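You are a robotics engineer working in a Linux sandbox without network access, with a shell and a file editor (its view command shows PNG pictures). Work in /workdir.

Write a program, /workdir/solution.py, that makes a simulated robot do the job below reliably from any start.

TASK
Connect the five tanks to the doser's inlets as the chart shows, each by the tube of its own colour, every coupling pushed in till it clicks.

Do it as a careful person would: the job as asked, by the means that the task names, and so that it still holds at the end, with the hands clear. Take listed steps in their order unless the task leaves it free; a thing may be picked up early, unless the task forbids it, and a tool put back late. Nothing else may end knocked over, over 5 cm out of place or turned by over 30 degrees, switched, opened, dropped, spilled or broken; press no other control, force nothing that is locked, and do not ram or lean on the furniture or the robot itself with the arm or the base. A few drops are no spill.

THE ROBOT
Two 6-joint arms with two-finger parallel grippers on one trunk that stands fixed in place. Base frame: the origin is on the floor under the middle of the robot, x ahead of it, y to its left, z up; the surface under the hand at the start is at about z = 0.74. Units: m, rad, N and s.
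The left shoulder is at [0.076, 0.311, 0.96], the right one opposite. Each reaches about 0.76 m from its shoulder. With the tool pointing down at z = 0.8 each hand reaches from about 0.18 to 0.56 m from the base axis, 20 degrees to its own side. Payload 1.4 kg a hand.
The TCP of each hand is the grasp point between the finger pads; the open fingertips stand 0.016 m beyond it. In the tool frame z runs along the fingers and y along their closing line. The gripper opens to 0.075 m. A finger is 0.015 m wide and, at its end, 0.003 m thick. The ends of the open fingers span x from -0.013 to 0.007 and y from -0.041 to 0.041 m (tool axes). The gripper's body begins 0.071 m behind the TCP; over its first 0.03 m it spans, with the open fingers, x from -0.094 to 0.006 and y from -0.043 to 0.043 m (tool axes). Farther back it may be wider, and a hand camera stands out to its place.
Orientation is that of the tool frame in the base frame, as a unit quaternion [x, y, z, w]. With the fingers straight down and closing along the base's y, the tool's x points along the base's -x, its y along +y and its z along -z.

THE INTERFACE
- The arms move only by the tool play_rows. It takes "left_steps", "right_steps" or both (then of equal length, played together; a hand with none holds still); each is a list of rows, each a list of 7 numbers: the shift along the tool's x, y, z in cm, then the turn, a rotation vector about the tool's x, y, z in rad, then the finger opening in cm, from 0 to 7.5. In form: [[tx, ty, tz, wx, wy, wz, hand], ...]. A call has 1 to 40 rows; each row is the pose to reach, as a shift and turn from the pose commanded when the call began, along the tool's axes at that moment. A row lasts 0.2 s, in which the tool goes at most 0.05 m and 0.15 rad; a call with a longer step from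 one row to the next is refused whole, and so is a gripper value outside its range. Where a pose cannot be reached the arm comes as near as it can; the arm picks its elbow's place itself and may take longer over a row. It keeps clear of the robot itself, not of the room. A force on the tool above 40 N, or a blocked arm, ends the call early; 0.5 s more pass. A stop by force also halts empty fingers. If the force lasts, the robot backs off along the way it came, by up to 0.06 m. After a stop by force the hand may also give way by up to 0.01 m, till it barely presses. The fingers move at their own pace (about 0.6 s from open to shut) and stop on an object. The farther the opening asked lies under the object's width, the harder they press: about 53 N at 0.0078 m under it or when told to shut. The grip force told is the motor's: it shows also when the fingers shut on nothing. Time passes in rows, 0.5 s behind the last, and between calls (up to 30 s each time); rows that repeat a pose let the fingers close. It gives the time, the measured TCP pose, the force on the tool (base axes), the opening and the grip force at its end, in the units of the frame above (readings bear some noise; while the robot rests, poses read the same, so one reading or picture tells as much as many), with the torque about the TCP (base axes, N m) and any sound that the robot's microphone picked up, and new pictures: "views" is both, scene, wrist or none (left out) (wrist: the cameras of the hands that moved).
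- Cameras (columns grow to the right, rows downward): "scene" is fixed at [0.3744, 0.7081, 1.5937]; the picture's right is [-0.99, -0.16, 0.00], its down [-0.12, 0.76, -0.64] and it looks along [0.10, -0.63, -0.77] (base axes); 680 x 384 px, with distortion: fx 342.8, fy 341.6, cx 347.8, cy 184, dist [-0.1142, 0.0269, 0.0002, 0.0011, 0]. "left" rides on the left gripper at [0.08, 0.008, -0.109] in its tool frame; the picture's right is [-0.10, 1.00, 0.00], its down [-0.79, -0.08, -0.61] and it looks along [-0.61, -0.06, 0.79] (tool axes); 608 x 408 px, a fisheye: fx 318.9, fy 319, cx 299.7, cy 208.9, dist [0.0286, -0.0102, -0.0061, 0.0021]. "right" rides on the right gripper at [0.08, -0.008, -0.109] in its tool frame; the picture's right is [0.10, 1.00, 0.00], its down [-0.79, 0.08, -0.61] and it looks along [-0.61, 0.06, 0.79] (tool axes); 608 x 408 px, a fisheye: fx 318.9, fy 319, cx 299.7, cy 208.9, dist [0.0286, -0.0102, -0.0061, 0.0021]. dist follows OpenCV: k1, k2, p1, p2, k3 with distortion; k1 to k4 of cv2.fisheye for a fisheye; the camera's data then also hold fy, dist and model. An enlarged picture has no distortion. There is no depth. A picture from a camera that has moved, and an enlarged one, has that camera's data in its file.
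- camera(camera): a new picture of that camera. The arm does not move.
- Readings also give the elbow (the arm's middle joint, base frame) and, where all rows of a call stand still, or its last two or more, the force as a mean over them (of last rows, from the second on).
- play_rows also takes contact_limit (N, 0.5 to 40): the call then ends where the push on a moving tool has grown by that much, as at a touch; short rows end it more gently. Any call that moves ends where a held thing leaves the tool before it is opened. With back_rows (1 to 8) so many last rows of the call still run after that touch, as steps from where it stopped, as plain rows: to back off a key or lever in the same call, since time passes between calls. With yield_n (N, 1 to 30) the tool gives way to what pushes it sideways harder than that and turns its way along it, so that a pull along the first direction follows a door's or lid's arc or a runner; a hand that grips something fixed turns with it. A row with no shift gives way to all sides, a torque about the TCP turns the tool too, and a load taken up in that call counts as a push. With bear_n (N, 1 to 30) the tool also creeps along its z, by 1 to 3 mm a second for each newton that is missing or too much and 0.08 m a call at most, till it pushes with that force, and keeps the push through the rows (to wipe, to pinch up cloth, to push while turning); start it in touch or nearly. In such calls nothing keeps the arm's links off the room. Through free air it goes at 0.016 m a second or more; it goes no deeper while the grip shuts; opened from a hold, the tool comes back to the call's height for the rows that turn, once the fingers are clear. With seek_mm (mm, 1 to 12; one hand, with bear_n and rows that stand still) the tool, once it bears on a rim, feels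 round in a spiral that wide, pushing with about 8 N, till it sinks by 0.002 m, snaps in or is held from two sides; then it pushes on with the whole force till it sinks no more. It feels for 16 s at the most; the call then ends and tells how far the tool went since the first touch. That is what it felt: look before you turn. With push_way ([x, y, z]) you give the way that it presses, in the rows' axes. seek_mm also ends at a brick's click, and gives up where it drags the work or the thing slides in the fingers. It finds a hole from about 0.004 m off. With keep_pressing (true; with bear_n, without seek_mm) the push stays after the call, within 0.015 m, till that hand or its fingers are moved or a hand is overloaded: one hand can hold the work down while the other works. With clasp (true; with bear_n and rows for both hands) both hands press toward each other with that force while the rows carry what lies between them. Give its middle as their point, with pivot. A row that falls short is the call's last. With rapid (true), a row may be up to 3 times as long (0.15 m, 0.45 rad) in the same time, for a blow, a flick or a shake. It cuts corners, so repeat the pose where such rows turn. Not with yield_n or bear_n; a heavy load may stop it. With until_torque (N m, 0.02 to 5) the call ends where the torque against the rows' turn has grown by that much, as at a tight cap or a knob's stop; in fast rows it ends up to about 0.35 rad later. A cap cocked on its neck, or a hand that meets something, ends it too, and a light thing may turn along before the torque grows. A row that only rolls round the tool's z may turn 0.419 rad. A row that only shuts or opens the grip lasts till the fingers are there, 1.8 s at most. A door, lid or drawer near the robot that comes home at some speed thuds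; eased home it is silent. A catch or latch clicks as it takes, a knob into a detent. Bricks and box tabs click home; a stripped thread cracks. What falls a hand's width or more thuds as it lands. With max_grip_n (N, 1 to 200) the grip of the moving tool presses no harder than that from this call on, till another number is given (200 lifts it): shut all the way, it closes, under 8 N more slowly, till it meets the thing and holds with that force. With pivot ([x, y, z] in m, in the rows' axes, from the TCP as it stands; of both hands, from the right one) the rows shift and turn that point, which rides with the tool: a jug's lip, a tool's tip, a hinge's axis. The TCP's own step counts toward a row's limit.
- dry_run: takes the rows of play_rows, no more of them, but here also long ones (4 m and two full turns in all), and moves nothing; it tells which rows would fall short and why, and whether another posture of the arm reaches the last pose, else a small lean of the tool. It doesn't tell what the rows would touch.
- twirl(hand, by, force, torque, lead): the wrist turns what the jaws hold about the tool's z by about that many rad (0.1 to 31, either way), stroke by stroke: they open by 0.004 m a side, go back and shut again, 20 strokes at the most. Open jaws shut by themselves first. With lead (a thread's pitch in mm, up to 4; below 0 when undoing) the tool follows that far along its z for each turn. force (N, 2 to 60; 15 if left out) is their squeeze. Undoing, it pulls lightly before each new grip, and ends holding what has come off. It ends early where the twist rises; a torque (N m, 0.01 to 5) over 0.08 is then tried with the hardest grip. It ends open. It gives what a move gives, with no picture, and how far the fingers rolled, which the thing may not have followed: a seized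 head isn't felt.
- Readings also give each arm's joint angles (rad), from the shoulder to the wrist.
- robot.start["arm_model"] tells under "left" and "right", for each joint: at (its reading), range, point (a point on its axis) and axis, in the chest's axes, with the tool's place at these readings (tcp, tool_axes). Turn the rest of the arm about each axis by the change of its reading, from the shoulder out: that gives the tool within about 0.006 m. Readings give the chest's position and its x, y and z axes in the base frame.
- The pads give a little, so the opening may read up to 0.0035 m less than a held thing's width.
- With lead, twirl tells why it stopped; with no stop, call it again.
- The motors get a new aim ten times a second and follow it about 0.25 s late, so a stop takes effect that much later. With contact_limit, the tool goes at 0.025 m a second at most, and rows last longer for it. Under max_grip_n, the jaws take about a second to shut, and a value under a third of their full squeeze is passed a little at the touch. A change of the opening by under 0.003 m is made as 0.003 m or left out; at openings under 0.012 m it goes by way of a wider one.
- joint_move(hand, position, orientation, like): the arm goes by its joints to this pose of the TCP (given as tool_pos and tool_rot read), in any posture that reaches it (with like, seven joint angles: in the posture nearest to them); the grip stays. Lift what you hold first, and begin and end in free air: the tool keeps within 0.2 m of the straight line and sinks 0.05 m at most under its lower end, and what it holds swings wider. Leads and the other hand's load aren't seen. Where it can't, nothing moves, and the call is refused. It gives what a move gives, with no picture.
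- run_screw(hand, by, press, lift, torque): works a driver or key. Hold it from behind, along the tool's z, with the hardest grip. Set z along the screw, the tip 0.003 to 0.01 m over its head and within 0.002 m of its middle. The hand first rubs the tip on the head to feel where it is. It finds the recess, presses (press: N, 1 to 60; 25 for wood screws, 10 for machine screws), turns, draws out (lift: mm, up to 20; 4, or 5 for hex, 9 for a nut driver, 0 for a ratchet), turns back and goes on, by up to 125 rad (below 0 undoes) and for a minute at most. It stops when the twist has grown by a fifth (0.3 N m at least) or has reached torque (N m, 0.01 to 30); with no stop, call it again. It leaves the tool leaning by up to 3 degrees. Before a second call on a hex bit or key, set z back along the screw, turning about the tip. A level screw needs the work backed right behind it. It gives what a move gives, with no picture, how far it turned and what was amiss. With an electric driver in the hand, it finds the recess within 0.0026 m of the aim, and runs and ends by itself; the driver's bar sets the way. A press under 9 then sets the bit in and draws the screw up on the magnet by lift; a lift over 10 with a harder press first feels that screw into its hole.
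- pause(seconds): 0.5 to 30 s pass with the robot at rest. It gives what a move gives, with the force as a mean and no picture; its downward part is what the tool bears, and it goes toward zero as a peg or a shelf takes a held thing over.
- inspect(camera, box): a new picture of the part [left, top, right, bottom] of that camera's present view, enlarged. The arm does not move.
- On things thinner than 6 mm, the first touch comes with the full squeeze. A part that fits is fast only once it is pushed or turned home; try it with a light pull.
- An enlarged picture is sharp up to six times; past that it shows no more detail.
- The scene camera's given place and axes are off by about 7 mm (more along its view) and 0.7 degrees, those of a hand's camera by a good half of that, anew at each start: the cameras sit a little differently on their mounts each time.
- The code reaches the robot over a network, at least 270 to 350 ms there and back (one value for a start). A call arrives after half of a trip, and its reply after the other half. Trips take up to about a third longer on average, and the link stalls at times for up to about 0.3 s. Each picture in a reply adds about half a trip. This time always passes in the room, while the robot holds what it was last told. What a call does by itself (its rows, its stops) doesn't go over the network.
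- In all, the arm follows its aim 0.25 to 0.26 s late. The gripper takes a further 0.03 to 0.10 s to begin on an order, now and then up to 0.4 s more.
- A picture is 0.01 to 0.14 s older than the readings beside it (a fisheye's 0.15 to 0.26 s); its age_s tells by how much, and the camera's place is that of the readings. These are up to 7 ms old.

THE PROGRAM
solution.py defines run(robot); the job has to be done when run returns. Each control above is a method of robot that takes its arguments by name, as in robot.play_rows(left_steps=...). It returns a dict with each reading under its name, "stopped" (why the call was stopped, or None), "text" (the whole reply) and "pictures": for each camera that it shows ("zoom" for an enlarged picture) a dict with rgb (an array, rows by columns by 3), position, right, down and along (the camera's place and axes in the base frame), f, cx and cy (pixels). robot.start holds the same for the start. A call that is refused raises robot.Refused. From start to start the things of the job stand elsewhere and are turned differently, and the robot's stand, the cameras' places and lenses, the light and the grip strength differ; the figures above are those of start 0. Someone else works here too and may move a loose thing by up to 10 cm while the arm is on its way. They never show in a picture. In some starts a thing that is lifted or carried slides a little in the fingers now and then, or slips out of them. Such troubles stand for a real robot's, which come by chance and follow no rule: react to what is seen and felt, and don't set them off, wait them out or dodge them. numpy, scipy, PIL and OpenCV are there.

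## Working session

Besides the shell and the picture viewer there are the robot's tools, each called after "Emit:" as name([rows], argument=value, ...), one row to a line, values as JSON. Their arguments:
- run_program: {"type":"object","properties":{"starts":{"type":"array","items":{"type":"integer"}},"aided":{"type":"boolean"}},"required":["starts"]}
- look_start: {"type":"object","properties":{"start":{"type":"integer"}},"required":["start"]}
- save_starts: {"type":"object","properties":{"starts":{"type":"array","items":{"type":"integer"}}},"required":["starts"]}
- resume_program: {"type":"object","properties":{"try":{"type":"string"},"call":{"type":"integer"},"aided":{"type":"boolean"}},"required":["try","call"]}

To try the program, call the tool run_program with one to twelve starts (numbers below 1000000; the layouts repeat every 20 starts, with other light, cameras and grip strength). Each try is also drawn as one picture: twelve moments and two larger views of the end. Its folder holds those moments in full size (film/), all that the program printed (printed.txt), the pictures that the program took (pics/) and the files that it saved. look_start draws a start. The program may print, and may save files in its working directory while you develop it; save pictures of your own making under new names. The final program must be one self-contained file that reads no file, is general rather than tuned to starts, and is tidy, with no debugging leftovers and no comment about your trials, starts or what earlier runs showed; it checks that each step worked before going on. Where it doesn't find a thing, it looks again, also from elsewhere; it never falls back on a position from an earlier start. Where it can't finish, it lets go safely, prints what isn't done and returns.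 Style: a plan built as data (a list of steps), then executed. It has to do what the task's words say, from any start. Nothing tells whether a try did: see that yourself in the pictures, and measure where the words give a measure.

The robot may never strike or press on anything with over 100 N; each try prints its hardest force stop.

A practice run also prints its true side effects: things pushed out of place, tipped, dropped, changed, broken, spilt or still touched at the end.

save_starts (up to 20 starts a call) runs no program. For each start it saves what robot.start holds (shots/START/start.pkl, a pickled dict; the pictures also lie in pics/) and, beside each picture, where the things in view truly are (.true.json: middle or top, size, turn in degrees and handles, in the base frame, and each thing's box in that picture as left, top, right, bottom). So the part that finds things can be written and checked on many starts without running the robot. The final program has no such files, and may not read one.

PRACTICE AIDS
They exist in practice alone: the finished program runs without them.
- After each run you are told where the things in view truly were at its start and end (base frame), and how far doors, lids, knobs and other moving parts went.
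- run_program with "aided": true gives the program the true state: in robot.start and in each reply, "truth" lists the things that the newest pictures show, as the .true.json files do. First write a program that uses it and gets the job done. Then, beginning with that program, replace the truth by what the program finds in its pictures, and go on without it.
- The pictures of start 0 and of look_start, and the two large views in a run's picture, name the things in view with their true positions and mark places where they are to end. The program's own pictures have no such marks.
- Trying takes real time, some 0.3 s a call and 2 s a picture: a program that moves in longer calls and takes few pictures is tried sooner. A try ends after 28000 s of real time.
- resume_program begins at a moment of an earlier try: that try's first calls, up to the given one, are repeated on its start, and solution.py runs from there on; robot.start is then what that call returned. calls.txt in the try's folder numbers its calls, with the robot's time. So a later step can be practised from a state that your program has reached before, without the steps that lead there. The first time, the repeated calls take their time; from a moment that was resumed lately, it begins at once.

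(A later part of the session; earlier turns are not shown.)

Emit:
run_program(starts=[40,41,43,44,47,53,54,56], aided=true)

```text
start 40: the program ran to its end; ended at 1246 s after 719 calls; force stops 0; side effects: none; picture: runs/030_start40/film.png
truly, at the start (base frame, m): green tube middle [0.478, -0.095, 0.743]; green coupling middle [0.483, 0.198, 0.747], turned -1.0 degrees; green coupling middle [0.471, -0.388, 0.747], turned -1.0 degrees; yellow tube middle [0.446, 0.011, 0.744]; yellow coupling middle [0.467, 0.302, 0.747], turned -2.0 degrees; yellow coupling middle [0.407, -0.279, 0.747], turned -6.0 degrees; blue tube middle [0.382, -0.088, 0.743]; blue coupling middle [0.33, 0.195, 0.747], turned 24.0 degrees; blue coupling middle [0.388, -0.38, 0.747], turned 3.0 degrees; red tube middle [0.438, -0.001, 0.743]; red coupling middle [0.409, 0.287, 0.747], turned -1.0 degrees; red coupling middle [0.454, -0.287, 0.747], turned -10.0 degrees; purple tube middle [0.382, 0.16, 0.744]; purple coupling middle [0.421, 0.45, 0.747], turned -7.0 degrees; purple coupling middle [0.348, -0.13, 0.747], turned -4.0 degrees
truly, at the end (base frame, m): green tube middle [0.376, 0.127, 0.764]; green coupling middle [0.494, 0.319, 0.79], turned -90.0 degrees; green coupling middle [0.494, -0.065, 0.79], turned 90.0 degrees; yellow tube middle [0.358, 0.124, 0.763]; yellow coupling middle [0.494, 0.267, 0.79], turned -90.0 degrees; yellow coupling middle [0.494, -0.015, 0.79], turned 90.0 degrees; blue tube middle [0.374, 0.025, 0.767]; blue coupling middle [0.494, 0.215, 0.79], turned -90.0 degrees; blue coupling middle [0.494, -0.165, 0.79], turned 90.0 degrees; red tube middle [0.373, -0.024, 0.769]; red coupling middle [0.494, 0.163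, 0.79], turned -90.0 degrees; red coupling middle [0.494, -0.215, 0.79], turned 90.0 degrees; purple tube middle [0.353, 0.002, 0.758]; purple coupling middle [0.494, 0.111, 0.79], turned -90.0 degrees; purple coupling middle [0.494, -0.115, 0.79], turned 90.0 degrees
5 719 sg sy sy sb p P P sr g P P sy b P P y P P r P P

start 41: the program ran to its end; ended at 1185 s after 712 calls; force stops 0; side effects: blue feed a on the floor; green feed b is still touched; blue feed b is still touched; picture: runs/030_start41/film.png
truly, at the start (base frame, m): green tube middle [0.412, 0.091, 0.75]; green coupling middle [0.446, 0.379, 0.747], turned -174.0 degrees; green coupling middle [0.337, -0.192, 0.747], turned 162.0 degrees; yellow tube middle [0.387, 0.153, 0.744]; yellow coupling middle [0.38, 0.441, 0.752], turned -11.0 degrees; yellow coupling middle [0.406, -0.138, 0.747], turned 0.0 degrees; blue tube middle [0.275, 0.147, 0.743]; blue coupling middle [0.276, 0.441, 0.747], turned 0.0 degrees; blue coupling middle [0.274, -0.146, 0.747], turned 0.0 degrees; red tube middle [0.409, 0.236, 0.744]; red coupling middle [0.431, 0.528, 0.748], turned -10.0 degrees; red coupling middle [0.418, -0.057, 0.747], turned 5.0 degrees; purple tube middle [0.388, 0.318, 0.744]; purple coupling middle [0.373, 0.61, 0.748], turned 1.0 degrees; purple coupling middle [0.436, 0.032, 0.748], turned 20.0 degrees; filter column middle [0.338, -0.629, 0.782], turned -180.0 degrees
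truly, at the end (base frame, m): green tube middle [0.21, -0.106, 0.053]; green coupling middle [0.179, -0.014, 0.054], turned 150.0 degrees; green coupling middle [0.12, -0.019, 0.157], turned -8.0 degrees; yellow tube middle [0.308, 0.274, 0.761]; yellow coupling middle [0.444, 0.417, 0.79], turned -90.0 degrees; yellow coupling middle [0.444, 0.135, 0.79], turned 91.0 degrees; blue tube middle [0.235, -0.081, 0.048]; blue coupling middle [0.072, 0.067, 0.148], turned -98.0 degrees; red tube middle [0.324, 0.125, 0.767]; red coupling middle [0.444, 0.313, 0.79], turned -89.0 degrees; red coupling middle [0.444, -0.065, 0.79], turned 91.0 degrees; purple tube middle [0.302, 0.145, 0.76]; purple coupling middle [0.444, 0.261, 0.79], turned -90.0 degrees; purple coupling middle [0.444, 0.035, 0.79], turned 91.0 degrees; filter column middle [0.338, -0.629, 0.782], turned -180.0 degrees; filter column middle [0.338, -0.683, 0.782], turned -180.0 degrees
3 712 sy sg sp sg sr sb g [257 regrasp: the green coupling is not seen where it was] L [294 take: the left hand missed its tube] sy y P P p P P r P P [599 choose: no loose tube is seen] [608 choose: no loose tube is seen] [617 choose: no loose tube is seen] [626 choose: no loose tube is seen] [635 choose: no loose tube is seen] [644 choose: no loose tube is seen] [653 choose: no loose tube is seen] [662 choose: no loose tube is seen] [671 choose: no loose tube is seen] [680 choose: no loose tube is seen] [689 choose: no loose tube is seen] [698 choose: no loose tube is seen] [707 choose: no loose tube is seen]

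start 43: the program ran to its end; ended at 141 s after 94 calls; force stops 0; side effects: none; picture: runs/030_start43/film.png
truly, at the start (base frame, m): green tube middle [0.411, -0.051, 0.744]; green coupling middle [0.373, 0.239, 0.747], turned 3.0 degrees; green coupling middle [0.434, -0.34, 0.747], turned -4.0 degrees; yellow tube middle [0.488, 0.04, 0.746]; yellow coupling middle [0.477, 0.332, 0.748], turned 6.0 degrees; yellow coupling middle [0.482, -0.253, 0.748], turned -2.0 degrees; blue tube middle [0.32, 0.04, 0.743]; blue coupling middle [0.318, 0.333, 0.747], turned 0.0 degrees; blue coupling middle [0.322, -0.253, 0.747], turned 0.0 degrees; red tube middle [0.491, 0.164, 0.745]; red coupling middle [0.502, 0.456, 0.748], turned -3.0 degrees; red coupling middle [0.47, -0.127, 0.748], turned -8.0 degrees; purple tube middle [0.424, 0.038, 0.743]; purple coupling middle [0.446, 0.328, 0.747], turned 1.0 degrees; purple coupling middle [0.38, -0.25, 0.747], turned -7.0 degrees
truly, at the end (base frame, m): green tube middle [0.411, -0.051, 0.744]; green coupling middle [0.373, 0.239, 0.747], turned 3.0 degrees; green coupling middle [0.434, -0.34, 0.747], turned -4.0 degrees; yellow tube middle [0.473, 0.023, 0.746]; yellow coupling middle [0.413, 0.308, 0.748], turned 18.0 degrees; yellow coupling middle [0.487, -0.268, 0.748], turned -6.0 degrees; blue tube middle [0.32, 0.04, 0.743]; blue coupling middle [0.318, 0.333, 0.747], turned 0.0 degrees; blue coupling middle [0.322, -0.253, 0.747], turned 0.0 degrees; red tube middle [0.488, 0.166, 0.743]; red coupling middle [0.502, 0.458, 0.748], turned -3.0 degrees; red coupling middle [0.47, -0.126, 0.748], turned -6.0 degrees; purple tube middle [0.424, 0.038, 0.743]; purple coupling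 middle [0.446, 0.328, 0.747], turned 1.0 degrees; purple coupling middle [0.38, -0.25, 0.748], turned -7.0 degrees
0 94 sy [73 shift: the right hand cannot reach [0.5 0.1 0.9]] [75 lay: the right hand cannot reach [0.4 0.  0.9]] [76 lay: the right hand cannot reach [0.4 0.  0.9]] [77 lay: the right hand cannot reach [0.4 0.  0.9]] [78 lay: the right hand cannot reach [0.4 0.  0.9]] [79 lay: the right hand cannot reach [0.4 0.  0.9]] [80 lay: the right hand cannot reach [0.4 0.  0.9]] [81 lay: the right hand cannot reach [0.4 0.  0.9]] [82 lay: the right hand cannot reach [0.4 0.  0.9]] [83 lay: the right hand cannot reach [0.4 0.  0.9]] [84 lay: the right hand cannot reach [0.4 0.  0.9]] [85 lay: the right hand cannot reach [0.4 0.  0.9]] [86 lay: the right hand cannot reach [0.4 0.  0.9]] [87 lay: the right hand cannot reach [0.4 0.  0.9]] [88 lay: the right hand cannot reach [0.4 0.  0.9]] [89 lay: the right hand cannot reach [0.4 0.  0.9]]

start 44: the program ran to its end; ended at 1879 s after 1098 calls; force stops 13, the hardest at 48 N; side effects: none; picture: runs/030_start44/film.png
truly, at the start (base frame, m): green tube middle [0.428, -0.006, 0.745]; green coupling middle [0.379, 0.283, 0.748], turned 13.0 degrees; green coupling middle [0.45, -0.298, 0.747], turned 0.0 degrees; yellow tube middle [0.459, 0.142, 0.743]; yellow coupling middle [0.46, 0.431, 0.747], turned -12.0 degrees; yellow coupling middle [0.465, -0.15, 0.747], turned -4.0 degrees; blue tube middle [0.45, 0.014, 0.744]; blue coupling middle [0.496, 0.302, 0.747], turned -3.0 degrees; blue coupling middle [0.397, -0.273, 0.747], turned -9.0 degrees; red tube middle [0.395, 0.105, 0.743]; red coupling middle [0.394, 0.398, 0.747], turned 3.0 degrees; red coupling middle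 [0.402, -0.188, 0.747], turned 1.0 degrees; purple tube middle [0.355, 0.09, 0.743]; purple coupling middle [0.361, 0.383, 0.747], turned -1.0 degrees; purple coupling middle [0.35, -0.203, 0.747], turned -1.0 degrees; filter column middle [0.388, -0.729, 0.782], turned -180.0 degrees
truly, at the end (base frame, m): green tube middle [0.317, 0.143, 0.749]; green coupling middle [0.366, 0.258, 0.748], turned -145.0 degrees; green coupling middle [0.494, -0.015, 0.79], turned 90.0 degrees; yellow tube middle [0.356, 0.168, 0.765]; yellow coupling middle [0.494, 0.317, 0.79], turned 90.0 degrees; yellow coupling middle [0.494, 0.035, 0.79], turned -90.0 degrees; blue tube middle [0.374, 0.069, 0.768]; blue coupling middle [0.494, 0.265, 0.79], turned 91.0 degrees; blue coupling middle [0.494, -0.115, 0.79], turned -90.0 degrees; red tube middle [0.372, 0.027, 0.77]; red coupling middle [0.494, 0.213, 0.79], turned -90.0 degrees; red coupling middle [0.494, -0.165, 0.79], turned 90.0 degrees; purple tube middle [0.368, 0.048, 0.76]; purple coupling middle [0.494, 0.161, 0.79], turned -91.0 degrees; purple coupling middle [0.494, -0.065, 0.79], turned 90.0 degrees; filter column middle [0.388, -0.729, 0.782], turned -180.0 degrees
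5 1098 sy g P P [178 take: the left hand missed its tube] sb p P P sy sb sb sb sy sy y P P b [663 plug: the blue coupling did not click into the rack] L [709 lift: stopped in row 7 (left hand): the force on the tool passed i] L [734 take: the blue coupling is not seen where it was] [747 take: the blue coupling is not seen where it was] [760 take: the blue coupling is not seen where it was] sb [805 take: the blue coupling is not seen where it was] [818 take: the blue coupling is not seen where it was] [831 take: the blue coupling is not seen where it was] b P [944 plug: the blue coupling did not click into the doser] L b P r P P

start 47: the program ran to its end; ended at 1328 s after 793 calls; force stops 2, the hardest at 40 N; side effects: none; picture: runs/030_start47/film.png
truly, at the start (base frame, m): green tube middle [0.375, -0.032, 0.744]; green coupling middle [0.425, 0.256, 0.747], turned -13.0 degrees; green coupling middle [0.339, -0.323, 0.747], turned -8.0 degrees; yellow tube middle [0.436, 0.035, 0.743]; yellow coupling middle [0.446, 0.328, 0.747], turned -2.0 degrees; yellow coupling middle [0.429, -0.257, 0.747], turned -1.0 degrees; blue tube middle [0.266, 0.025, 0.743]; blue coupling middle [0.259, 0.318, 0.747], turned 1.0 degrees; blue coupling middle [0.272, -0.268, 0.747], turned 1.0 degrees; red tube middle [0.4, 0.169, 0.744]; red coupling middle [0.46, 0.456, 0.747], turned -11.0 degrees; red coupling middle [0.337, -0.117, 0.747], turned -17.0 degrees; purple tube middle [0.322, 0.07, 0.743]; purple coupling middle [0.34, 0.363, 0.747], turned -3.0 degrees; purple coupling middle [0.306, -0.222, 0.747], turned -3.0 degrees
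truly, at the end (base frame, m): green tube middle [0.324, 0.128, 0.767]; green coupling middle [0.443, 0.319, 0.79], turned -89.0 degrees; green coupling middle [0.444, -0.065, 0.79], turned 90.0 degrees; yellow tube middle [0.309, 0.123, 0.76]; yellow coupling middle [0.444, 0.267, 0.79], turned -90.0 degrees; yellow coupling middle [0.444, -0.015, 0.79], turned 90.0 degrees; blue tube middle [0.321, 0.026, 0.772]; blue coupling middle [0.444, 0.215, 0.79], turned 89.0 degrees; blue coupling middle [0.444, -0.165, 0.79], turned -90.0 degrees; red tube middle [0.324, -0.025, 0.769]; red coupling middle [0.444, 0.163, 0.79], turned -90.0 degrees; red coupling middle [0.444, -0.215, 0.79], turned 90.0 degrees; purple tube middle [0.303, 0.002, 0.759]; purple coupling middle [0.444, 0.111, 0.79], turned -90.0 degrees; purple coupling middle [0.444, -0.115, 0.79], turned 90.0 degrees
5 793 sr sy sr sy sy sy p P P sg sy y P P g P P r P P sb b P P

start 53: the program ran to its end; ended at 1174 s after 670 calls; force stops 0; side effects: none; picture: runs/030_start53/film.png
truly, at the start (base frame, m): green tube middle [0.398, -0.051, 0.745]; green coupling middle [0.416, 0.241, 0.748], turned 3.0 degrees; green coupling middle [0.369, -0.342, 0.747], turned -2.0 degrees; yellow tube middle [0.481, -0.065, 0.743]; yellow coupling middle [0.465, 0.228, 0.747], turned 3.0 degrees; yellow coupling middle [0.497, -0.358, 0.747], turned 3.0 degrees; blue tube middle [0.323, -0.003, 0.743]; blue coupling middle [0.331, 0.29, 0.747], turned -2.0 degrees; blue coupling middle [0.314, -0.296, 0.747], turned -2.0 degrees; red tube middle [0.423, 0.086, 0.743]; red coupling middle [0.436, 0.379, 0.747], turned -2.0 degrees; red coupling middle [0.41, -0.206, 0.747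], turned -2.0 degrees; purple tube middle [0.375, 0.125, 0.743]; purple coupling middle [0.395, 0.417, 0.747], turned -2.0 degrees; purple coupling middle [0.368, -0.167, 0.747], turned 1.0 degrees
truly, at the end (base frame, m): green tube middle [0.375, 0.127, 0.767]; green coupling middle [0.494, 0.319, 0.79], turned -89.0 degrees; green coupling middle [0.494, -0.065, 0.79], turned 90.0 degrees; yellow tube middle [0.357, 0.124, 0.76]; yellow coupling middle [0.494, 0.267, 0.79], turned -90.0 degrees; yellow coupling middle [0.494, -0.015, 0.79], turned 91.0 degrees; blue tube middle [0.374, 0.026, 0.763]; blue coupling middle [0.494, 0.215, 0.79], turned -90.0 degrees; blue coupling middle [0.494, -0.165, 0.79], turned 90.0 degrees; red tube middle [0.373, -0.024, 0.769]; red coupling middle [0.494, 0.163, 0.79], turned -90.0 degrees; red coupling middle [0.494, -0.215, 0.79], turned 90.0 degrees; purple tube middle [0.351, 0.001, 0.761]; purple coupling middle [0.494, 0.111, 0.79], turned -90.0 degrees; purple coupling middle [0.494, -0.115, 0.79], turned 90.0 degrees
5 670 sg sb y P P b P P sg sg g P P p P P r P P

start 54: the program ran to its end; ended at 1381 s after 793 calls; force stops 2, the hardest at 44 N; side effects: none; picture: runs/030_start54/film.png
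truly, at the start (base frame, m): green tube middle [0.429, -0.082, 0.744]; green coupling middle [0.487, 0.205, 0.748], turned -15.0 degrees; green coupling middle [0.381, -0.371, 0.748], turned -9.0 degrees; yellow tube middle [0.479, 0.057, 0.743]; yellow coupling middle [0.473, 0.35, 0.747], turned 3.0 degrees; yellow coupling middle [0.482, -0.236, 0.747], turned 1.0 degrees; blue tube middle [0.379, -0.001, 0.744]; blue coupling middle [0.406, 0.289, 0.747], turned -1.0 degrees; blue coupling middle [0.358, -0.292, 0.747], turned 6.0 degrees; red tube middle [0.397, 0.06, 0.743]; red coupling middle [0.392, 0.353, 0.747], turned 0.0 degrees; red coupling middle [0.415, -0.233, 0.748], turned 4.0 degrees; purple tube middle [0.46, 0.142, 0.743]; purple coupling middle [0.458, 0.435, 0.747], turned 0.0 degrees; purple coupling middle [0.464, -0.151, 0.747], turned 1.0 degrees; filter column middle [0.388, -0.779, 0.782], turned -180.0 degrees
truly, at the end (base frame, m): green tube middle [0.375, 0.13, 0.766]; green coupling middle [0.494, 0.319, 0.79], turned -89.0 degrees; green coupling middle [0.494, -0.065, 0.79], turned 89.0 degrees; yellow tube middle [0.365, 0.107, 0.758]; yellow coupling middle [0.494, 0.267, 0.79], turned -89.0 degrees; yellow coupling middle [0.494, -0.015, 0.79], turned 90.0 degrees; blue tube middle [0.378, 0.024, 0.764]; blue coupling middle [0.494, 0.215, 0.79], turned 91.0 degrees; blue coupling middle [0.494, -0.165, 0.79], turned -90.0 degrees; red tube middle [0.374, -0.021, 0.764]; red coupling middle [0.494, 0.163, 0.79], turned -90.0 degrees; red coupling middle [0.494, -0.215, 0.79], turned 90.0 degrees; purple tube middle [0.352, -0.017, 0.762]; purple coupling middle [0.494, 0.111, 0.79], turned -90.0 degrees; purple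 coupling middle [0.494, -0.115, 0.79], turned 91.0 degrees
5 793 sg sp sp sb sg sy sp b P P y P P sr r P P g P P p P P

start 56: the program ran to its end; ended at 1120 s after 645 calls; force stops 1, the hardest at 40 N; side effects: none; picture: runs/030_start56/film.png
truly, at the start (base frame, m): green tube middle [0.393, 0.114, 0.743]; green coupling middle [0.379, 0.406, 0.747], turned 3.0 degrees; green coupling middle [0.407, -0.179, 0.747], turned 3.0 degrees; yellow tube middle [0.488, 0.041, 0.743]; yellow coupling middle [0.482, 0.333, 0.747], turned 6.0 degrees; yellow coupling middle [0.48, -0.252, 0.747], turned -1.0 degrees; blue tube middle [0.343, 0.071, 0.743]; blue coupling middle [0.324, 0.364, 0.747], turned 4.0 degrees; blue coupling middle [0.361, -0.221, 0.747], turned 4.0 degrees; red tube middle [0.443, 0.26, 0.743]; red coupling middle [0.463, 0.553, 0.747], turned -2.0 degrees; red coupling middle [0.417, -0.032, 0.747], turned -3.0 degrees; purple tube middle [0.365, 0.262, 0.743]; purple coupling middle [0.363, 0.555, 0.747], turned 0.0 degrees; purple coupling middle [0.368, -0.031, 0.747], turned 0.0 degrees; filter column middle [0.388, -0.679, 0.782], turned -180.0 degrees
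truly, at the end (base frame, m): green tube middle [0.374, 0.228, 0.769]; green coupling middle [0.494, 0.419, 0.79], turned -89.0 degrees; green coupling middle [0.494, 0.035, 0.79], turned 90.0 degrees; yellow tube middle [0.359, 0.225, 0.76]; yellow coupling middle [0.494, 0.367, 0.79], turned -90.0 degrees; yellow coupling middle [0.494, 0.085, 0.79], turned 90.0 degrees; blue tube middle [0.372, 0.123, 0.769]; blue coupling middle [0.494, 0.315, 0.79], turned -89.0 degrees; blue coupling middle [0.494, -0.065, 0.79], turned 90.0 degrees; red tube middle [0.375, 0.072, 0.771]; red coupling middle [0.494, 0.263, 0.79], turned 90.0 degrees; red coupling middle [0.494, -0.115, 0.79], turned -90.0 degrees; purple tube middle [0.352, 0.102, 0.759]; purple coupling middle [0.494, 0.211, 0.79], turned -90.0 degrees; purple coupling middle [0.494, -0.015, 0.79], turned 90.0 degrees; filter column middle [0.388, -0.679, 0.782], turned -180.0 degrees
5 645 sy p P P y P P sr [267 map_table: a pose was out of reach] r P P sb b P P g P P H
```

```bash
cd /workdir && wc -l src/*.py && cat src/a_base.py src/c_rig.py
```

```text
  296 src/a_base.py
  164 src/b_calib.py
  130 src/c_rig.py
  103 src/d_bench.py
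   52 src/d_chart.py
  117 src/e_map.py
  170 src/f_sight.py
  115 src/g_grasp.py
   72 src/g_order.py
  357 src/h_job.py
   15 src/i_run.py
 1591 total
"""Connects five tanks to a doser's inlets as the chart shows.

The arms are soft and their readings are off by degrees, so each one is first
calibrated on the two rows of sockets, and every grasp and every push is then
aimed with the hand's own camera. A tube is always carried by both of its ends,
because a free end springs over the edge of the table.
"""
import itertools
from contextlib import suppress
from dataclasses import dataclass, replace

import cv2
import numpy as np
from scipy.ndimage import gaussian_filter1d, map_coordinates
from scipy.optimize import least_squares, linear_sum_assignment
from scipy.sparse import coo_matrix
from scipy.sparse.csgraph import dijkstra
from scipy.spatial.transform import Rotation

# The equipment (m).
TABLE = 0.74
SOCKET_HEIGHT = 0.05
PITCH = {"rack": 0.052, "doser": 0.050}
SLEEVE_RADIUS, SLEEVE_HALF, BEVEL, STEM, CONE = 0.0075, 0.014, 0.0008, 0.014, 0.008
# The stem, the cone and the tube as balls on a sleeve's axis: place and radius.
BEYOND_SLEEVE = [(0.015, 0.0035), (0.018, 0.0035), (0.022, 0.0035), (0.026, 0.0035), (-0.015, 0.005),
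                 (-0.018, 0.0048), (-0.022, 0.0042), (-0.026, 0.004), (-0.031, 0.004)]
TUBE_RADIUS, TUBE_LENGTH = 0.0025, 0.585
# Boxes round the rack and the doser: from and to what depth behind the face, half width, top.
BODIES = {"rack": [(0.0, 0.09, 0.14, 0.82), (0.012, 0.09, 0.128, 0.91), (0.035, 0.062, 0.12, 0.925)],
          "doser": [(0.0, 0.16, 0.135, 0.862), (0.02, 0.16, 0.12, 0.877)]}
# The robot keeps its hands from its own trunk: at these heights, by its own reckoning, they stay ahead of these x.
TRUNK = (0.87, 0.90, 1.0, 1.05), (0.174, 0.16, 0.14, 0.12)
# By how much the fit of a sleeve's outline is started turned (rad) and shifted along the sleeve.
GUESSES = (0, 0), (0, -0.006), (-0.25, 0), (0.25, 0), (0, 0.006), (-0.5, 0), (0.5, 0)
# Colour: hue, its tolerance (degrees) and the least saturation.
COLOURS = {"red": (3, 16, 0.42), "yellow": (50, 17, 0.42), "green": (135, 38, 0.30),
           "blue": (216, 24, 0.30), "purple": (283, 34, 0.26)}

# The arms, joint by joint from the shoulder out.
JOINTS = [0, 1, 3, 4, 5, 6]
STIFFNESS = np.array([80.0, 80.0, 80.0, 10.0, 10.0, 10.0])
FRICTION = np.array([0.005, 0.015, 0.014, 0.014, 0.010, 0.006])
# Within these limits an arm neither folds onto its own shoulder nor stretches out straight.
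ROOM = np.array([[-2.0, 2.0], [-0.6, 2.0], [0.4, 2.72], [-2.0, 2.0], [0.0, 3.1], [-2.1, 2.1]])
ELBOW_UP = np.array([0.0, 0.5, 1.8, 0.7, 1.57, 0.0])
# Spread of an arm's errors: joints, base shift and tilt, camera shift and turn.
ERROR_SPREAD = np.array([0.04] * 6 + [0.008, 0.004, 0.004] + [0.005] * 2 + [0.005] * 3 + [0.007] * 3)
FINGER_END = np.array([0.003, 0.0015, 0.0145])
# The tilt at which the gripper clears the tanks while it plugs, and a sleeve's place in the tool frame then.
PLUG_TILT = np.radians(47)
HELD = np.array([-0.001, 0.0, 0.014])
FINGERTIP = 0.016
HOVER = 0.05
# A stem first touches the face this far under its hole, where the camera sees over the sleeve.
DIP = 0.012
# Where it then tries the hole, to the left and up, and the forces (N) of such a touch.
SEARCH = 0.001 * np.array([(0, 0)] * 3 + [(0, 2.5), (0, -2.5), (2.5, 0), (-2.5, 0), (0, 5), (0, -5)])
TOUCH = 2, 4, 6, 7, 7, 7
# The pushes that click it home: each one's force, how deep the stem must be in for it, and by how many degrees the
# hand rocks for it, since a stem that is not level jams half way.
THRUSTS = (24, 0.0015, 0), (26, 0.004, 5), (26, 0.004, -3), (28, 0.004, 9), (32, 0.004, 2)
TILTS = PLUG_TILT - 3 * np.pi / 180, PLUG_TILT + 14 * np.pi / 180
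# The way a tube is lifted: how far before the face, z, the share of its length between the hands, the ends' yaw.
LIFT = (0.11, 0.80, 0.95, 90), (0.21, 0.81, 0.88, 65), (0.24, 0.97, 0.86, 60)
# Ends are put down no farther right than this y, and no farther left than this from the middle of the bench.
SIDE_LIMITS = -0.50, 0.44
ROW_OF = {"left": "rack", "right": "doser"}

# Where the hands look for the sockets from: x, y between them, z and tilt (degrees).
SEARCH_VIEWS = [(0.32, 0.10, 0.94, 45), (0.33, 0.20, 0.92, 47), (0.33, 0.0, 0.92, 47), (0.35, 0.10, 0.90, 52),
                (0.32, -0.10, 0.94, 45), (0.32, 0.30, 0.94, 45)]
# For each hand: how far before the face, y from the middle of its own row, z, yaw and tilt (degrees).
CALIBRATION_VIEWS = [((0.11, 0.0, 0.87, 0, 50), (0.11, 0.0, 0.87, 0, 50)),
                     ((0.15, 0.20, 0.92, -25, 47), (0.13, 0.22, 0.91, 15, 47)),
                     ((0.14, 0.04, 0.98, 0, 20), (0.14, 0.02, 0.98, 0, 20)),
                     ((0.13, -0.24, 0.91, -15, 47), (0.15, -0.20, 0.92, 25, 47)),
                     ((0.18, -0.12, 0.95, -5, 32), (0.18, -0.10, 0.95, 10, 32))]

# Where the right hand looks at the chart from: how far before the face, y from the middle of the bench, and z.
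CHART_VIEWS = [(0.07, -0.13, 1.02), (0.07, -0.17, 1.04), (0.07, -0.08, 1.0), (0.05, -0.24, 1.06), (0.08, -0.13, 0.96)]

PLAN = [("find_sockets",), ("read_chart",), ("map_table",), ("choose",), ("check_couplings",), ("park",)]
SETBACKS = 14

X, Y, Z = np.eye(3)
DEG = np.pi / 180
DOWN = np.diag([-1.0, 1.0, -1.0])
# In the tool frame, the way that a sleeve held for plugging points.
AHEAD = np.array([-np.sin(PLUG_TILT), 0.0, np.cos(PLUG_TILT)])


class Trouble(Exception):
    """A step did not work."""


# ---------------------------------------------------------------- geometry

def unit(v):
    return v / (np.linalg.norm(v, axis=-1, keepdims=True) + 1e-12)


def rot(vector):
    return cv2.Rodrigues(np.asarray(vector, float))[0]


def rotvec(matrix):
    return Rotation.from_matrix(matrix).as_rotvec()


def heading(yaw):
    return np.array([np.cos(yaw), np.sin(yaw), 0.0])


def pose_of(point, yaw=0.0, tilt=0.0, lean=0.0):
    """A pose is a place and three angles: the fingers point down, tip forward
    by the tilt and sideways by the lean, and forward is the yaw's heading."""
    return np.array([*point, yaw, tilt, lean], float)


def axes_of(pose):
    return rot(Z * pose[3]) @ rot(X * pose[5]) @ rot(-Y * pose[4]) @ DOWN


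def angles_of(axes):
    yaw, lean, back = Rotation.from_matrix(axes @ DOWN).as_euler("ZXY")
    return yaw, -back, lean


def placing(local, point, yaw, tilt=0.0, lean=0.0):
    """The pose that brings a point of the tool frame to a point of the room."""
    pose = pose_of(point, yaw, tilt, lean)
    pose[:3] -= axes_of(pose) @ local
    return pose


class Arm:
    """Kinematics, calibration and state of one arm."""

    def __init__(self, name, start):
        model, chest = start["arm_model"][name], np.array(start["chest position"])
        self.name = name
        self.side = 1 if name == "left" else -1
        self.axis = unit(np.array(model["axis"])[JOINTS])
        self.point = np.array(model["point"])[JOINTS] + chest
        self.at = np.array(model["at"])[JOINTS]
        self.range = np.array(model["range"])[JOINTS]
        self.tcp = np.array(model["tcp"]) + chest
        self.tool = Rotation.from_matrix(np.array(model["tool_axes"]).T).as_matrix()
        self.error = np.zeros(len(ERROR_SPREAD))
        self.read(start)
        self.command, self.sure = self.q.copy(), False
        self.opening = self.width
        self.held = None
        self.balance = np.ones(3, np.float32)
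        self.hidden = None
        picture = start["pictures"][name]
        place, axes = self.chain(self.q)[:2]
        camera = np.array([picture["right"], picture["down"], picture["along"]]).T
        self.mount = axes.T @ (picture["position"] - place), Rotation.from_matrix(axes.T @ camera).as_matrix()
        self.lens = picture

    def read(self, reply):
        self.q = np.array(reply[self.name + "_joint angles"])[JOINTS]
        self.width = reply[self.name + "_width"]
        self.force = np.array(reply[self.name + "_contact_force"])

    @property
    def holds(self):
        return self.held is not None and -0.0038 < self.width - 2 * self.held.radius < 0.001

    def chain(self, q):
        """The tool's place and axes and the joints' axes and points, as the robot reckons them."""
        turn, shift, axes, points = np.eye(3), np.zeros(3), [], []
        for axis, point, angle in zip(self.axis, self.point, q - self.at):
            axes.append(turn @ axis)
            points.append(turn @ point + shift)
            step = rot(axis * angle)
            shift = shift + turn @ (point - step @ point)
            turn = turn @ step
        return turn @ self.tcp + shift, turn @ self.tool, np.array(axes), np.array(points)

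    def frame(self, q):
        """The same as they truly are."""
        place, tool, axes, points = self.chain(q + self.error[:6])
        tilt, foot = rot([*self.error[9:11], 0.0]), self.point[0]
        origin = foot + self.error[6:9]
        return tilt @ (place - foot) + origin, tilt @ tool, axes @ tilt.T, (points - foot) @ tilt.T + origin

    def pose(self, q=None):
        place, tool = self.frame(self.q if q is None else q)[:2]
        return pose_of(place, *angles_of(tool))

    def locate(self, local):
        place, tool = self.frame(self.q)[:2]
        return place + tool @ local

    def jacobian(self, q, point):
        axes, points = self.frame(q)[2:]
        return np.c_[np.cross(axes, point - points), axes].T

    def solve(self, pose, seed=None):
        """The joint readings at a pose, or None if it is out of reach."""
        goal = axes_of(pose)
        if seed is None:
            bearing = np.arctan2(*(pose[:3] - self.point[0])[1::-1])
            seed = ELBOW_UP + self.side * np.array([-bearing, 0, 0, 0, 0, pose[3] - bearing])
        q = np.array(seed)
        for _ in range(30):
            place, tool, axes, points = self.frame(q)
            miss = np.r_[pose[:3] - place, rotvec(goal @ tool.T)]
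            if np.abs(miss).max() < 1e-5:
                return q
            slope = np.c_[np.cross(axes, place - points), axes].T
            q = q + np.clip(np.linalg.solve(slope.T @ slope + 1e-6 * np.eye(6), slope.T @ miss), -0.4, 0.4)
        return None

    def reaches(self, pose, margin=0.04):
        q = self.solve(pose)
        return q is not None and all(np.all((q > limits[:, 0] + margin) & (q < limits[:, 1] - margin))
                                     for limits in (self.range, ROOM))

    def nearest(self, pose):
        """The pose, drawn in toward the shoulder till it is within reach."""
        easy = np.r_[max(pose[0], 0.34), self.side * 0.3, 0.9, pose[3:]]
        return next((step for step in np.linspace(pose, easy, 25) if self.reaches(step)), easy)


class View:
    """A picture of a hand's camera, placed by the arm's calibration."""

    def __init__(self, arm, picture):
        self.arm, self.q, self.width = arm, arm.q.copy(), arm.width
        self.raw = picture["rgb"]
        self.focal = np.array([picture["f"], picture.get("fy", picture["f"])])
        self.centre = np.array([picture["cx"], picture["cy"]])
        self.fisheye = np.array(picture["dist"]) if picture.get("model") == "fisheye" else None
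        self.whole = self if self.fisheye is not None else View(arm, arm.lens)
        self.place()

    def place(self):
        self.tcp, self.tool = self.arm.frame(self.q)[:2]
        self.eye = self.tcp + self.tool @ (self.arm.mount[0] + self.arm.error[11:14])
        self.axes = self.tool @ rot(self.arm.error[14:17]) @ self.arm.mount[1]

    @property
    def rgb(self):
        return self.raw * self.arm.balance

    def bend(self, angle):
        return 1 + np.polyval([*self.fisheye[::-1], 0], angle ** 2)

    def project(self, points):
        local = (points - self.eye) @ self.axes
        if self.fisheye is None:
            return local[..., :2] / local[..., 2:] * self.focal + self.centre
        off = np.hypot(local[..., 0], local[..., 1]) + 1e-12
        angle = np.minimum(np.arctan2(off, local[..., 2]), 1.4)
        return local[..., :2] * (angle * self.bend(angle) / off)[..., None] * self.focal + self.centre

    def rays(self, pixels):
        flat = (np.asarray(pixels, float) - self.centre) / self.focal
        if self.fisheye is None:
            return unit(np.concatenate([flat, np.ones_like(flat[..., :1])], -1)) @ self.axes.T
        angle = off = np.linalg.norm(flat, axis=-1, keepdims=True) + 1e-12
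        for _ in range(8):
            angle = off / self.bend(angle)
        return np.concatenate([flat * np.sin(angle) / off, np.cos(angle)], -1) @ self.axes.T

    def sample(self, points, image=None, outside=0):
        """The picture's values at a grid of points of the room."""
        pixels = self.project(points).astype(np.float32)
        return cv2.remap(self.rgb if image is None else image, pixels[..., 0], pixels[..., 1],
                         cv2.INTER_LINEAR, borderValue=outside)

    def sees(self, points):
        """Which of a grid of points lie in the picture, and not behind the open fingers."""
        inside = self.sample(points, np.ones(self.raw.shape[:2], np.float32)) > 0.99
        return inside & (self.whole.sample(points, self.arm.hidden, 1) < 0.5)


def grid(origin, down, across, rows, columns):
    return origin + np.multiply.outer(rows, down)[:, None] + np.multiply.outer(columns, across)[None]


def colour_labels(rgb, strength=1.0):
    """For each pixel the number of its tube colour, or -1. With less strength, paler colours count too."""
    hue, saturation, value = cv2.split(cv2.cvtColor(rgb.astype(np.float32) / 255, cv2.COLOR_RGB2HSV))
    labels = np.full(hue.shape, -1)
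    for number, (middle, tolerance, least) in enumerate(COLOURS.values()):
        labels[(np.abs((hue - middle + 180) % 360 - 180) < tolerance) & (saturation > strength * least) & (value > 0.16)] = number
    return labels


def disc(diameter):
    return cv2.getStructuringElement(cv2.MORPH_ELLIPSE, (diameter, diameter))


# ------------------------------------------------------------------ motion

class Rig:
    """The robot's controls, in terms of true poses."""

    def __init__(self, robot):
        self.robot = robot
        self.arms = [Arm(name, robot.start) for name in ("left", "right")]

    def other(self, arm):
        return self.arms[arm is self.arms[0]]

    def call(self, control, **arguments):
        try:
            reply = getattr(self.robot, control)(**arguments)
        except self.robot.Refused as refusal:
            raise Trouble(f"a call was refused: {refusal}")
        if "clock" in reply:
            for arm in self.arms:
                arm.read(reply)
        return reply

    def play(self, paths, **options):
        """Runs each arm through its list of joint commands."""
        for arm, path in paths.items():
            place, tool = arm.chain(arm.command)[:2]
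            options[arm.name + "_steps"] = [
                np.r_[100 * (goal - place) @ tool, rotvec(tool.T @ axes), 100 * arm.opening].tolist()
                for goal, axes, _, _ in map(arm.chain, path)]
        reply = self.call("play_rows", **options)
        short = "out of reach" in reply["text"]
        for arm, path in paths.items():
            arm.command, arm.sure = (arm.q.copy(), False) if short or reply["stopped"] else (path[-1], arm.sure)
        if short:
            self.confirm(paths)
            raise Trouble("a pose was out of reach")
        return reply

    def confirm(self, arms):
        """Rows count from the commanded pose, which a stop leaves only roughly known; this sets it anew."""
        for arm in arms:
            if not arm.sure:
                place, tool = arm.chain(arm.command)[:2]
                with suppress(Trouble):
                    self.call("joint_move", hand=arm.name, position=place.tolist(), like=np.insert(arm.command, 2, 0).tolist(),
                              orientation=Rotation.from_matrix(tool).as_quat().tolist())
                    arm.sure = True

    def run(self, paths, **options):
        """The same for paths of any length, with rows put in between where a step is too long."""
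        paths, parts = {arm: np.array([arm.command, *path]) for arm, path in paths.items()}, 1
        for arm, path in paths.items():
            tools = [arm.chain(q)[:2] for q in path]
            parts = np.maximum(parts, [np.ceil(max(np.linalg.norm(b[0] - a[0]) / 0.045, np.linalg.norm(rotvec(a[1].T @ b[1])) / 0.135))
                                       for a, b in itertools.pairwise(tools)]).astype(int)
        paths = {arm: np.concatenate([np.linspace(*path[k:k + 2], count + 1)[1:] for k, count in enumerate(parts)])
                 for arm, path in paths.items()}
        for first in range(0, parts.sum(), 40):
            reply = self.play({arm: path[first:first + 40] for arm, path in paths.items()}, **options)
            if reply["stopped"]:
                break
        return reply

    def move(self, goals, pace=0.04):
        if stopped := self.run(self.lines(goals, pace))["stopped"]:
            raise Trouble(stopped)
        self.confirm(goals)

    def lower(self, poses):
        """Brings the hands down to poses at the table, the last stretch one at a time and by touch."""
        self.move({arm: pose + pose_of(0.006 * Z) for arm, pose in poses.items()}, 0.007)
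        for arm, pose in poses.items():
            for limit in (6, 10):
                self.run(self.lines({arm: pose - pose_of(0.014 * Z)}, 0.0025), contact_limit=limit)
                if arm.pose()[2] < pose[2] + 0.003:
                    break

    def lines(self, goals, pace):
        """The commands that move the hands together on straight lines, leading each joint by its friction."""
        starts = {arm: arm.pose(arm.command) for arm in goals}
        changes = [goal - starts[arm] for arm, goal in goals.items()]
        count = 1 + int(max(max(np.linalg.norm(c[:3]) / pace, np.abs(c[3:]).sum() / (3 * pace)) for c in changes))
        paths = {}
        for arm, goal in goals.items():
            path = [arm.q]
            for pose in np.linspace(starts[arm], goal, count + 1)[1:]:
                if (q := arm.solve(pose, path[-1])) is None:
                    if (q := arm.solve(goal)) is None:
                        raise Trouble(f"the {arm.name} hand cannot reach {goal[:3].round(2)}")
                    path = np.linspace(arm.q, q, count + 1)
                    break
                path.append(q)
            lead = 0.7 * FRICTION * np.clip(np.diff(path, axis=0) / 0.003, -1, 1)
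            paths[arm] = np.clip(path[1:] + lead, *arm.range.T)
        return paths

    def settle(self, goals, tolerance=0.001, tries=4):
        """Works the hands to their poses against the joints' friction."""
        for _ in range(tries):
            paths = {}
            for arm, pose in goals.items():
                goal, off = arm.solve(pose, arm.q), pose - arm.pose()
                if goal is not None and max(np.linalg.norm(off[:3]), 0.07 * np.abs(off[3:]).max()) > tolerance:
                    way = np.sign(goal - arm.q)
                    command = goal + way * np.maximum((arm.command - arm.q) * way, 0.7 * FRICTION)
                    command = np.where(np.abs(goal - arm.q) < 0.0015, arm.command, command)
                    paths[arm] = [np.clip(command, *arm.range.T)] * 2
            if not paths:
                return
            self.run(paths)

    def grip(self, openings):
        for arm, opening in openings.items():
            arm.opening = opening
        self.run({arm: [arm.command] * 4 for arm in openings})

    def look(self, arms):
        reply = self.run({arm: [arm.command] for arm in arms}, views="wrist")
        return [View(arm, reply["pictures"][arm.name]) for arm in arms]

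    def zoom(self, arm, point, size):
        """An enlarged view, that wide at the point."""
        view = View(arm, arm.lens)
        limit = np.array(view.raw.shape[1::-1])
        half = min(size / 2 / np.linalg.norm(point - view.eye) * view.focal[0], limit[1] / 2 - 1)
        middle = np.clip(view.project(point), half, limit - half)
        box = np.r_[middle - half, middle + half].astype(int).tolist()
        return View(arm, self.call("inspect", camera=arm.name, box=box)["pictures"]["zoom"])
```

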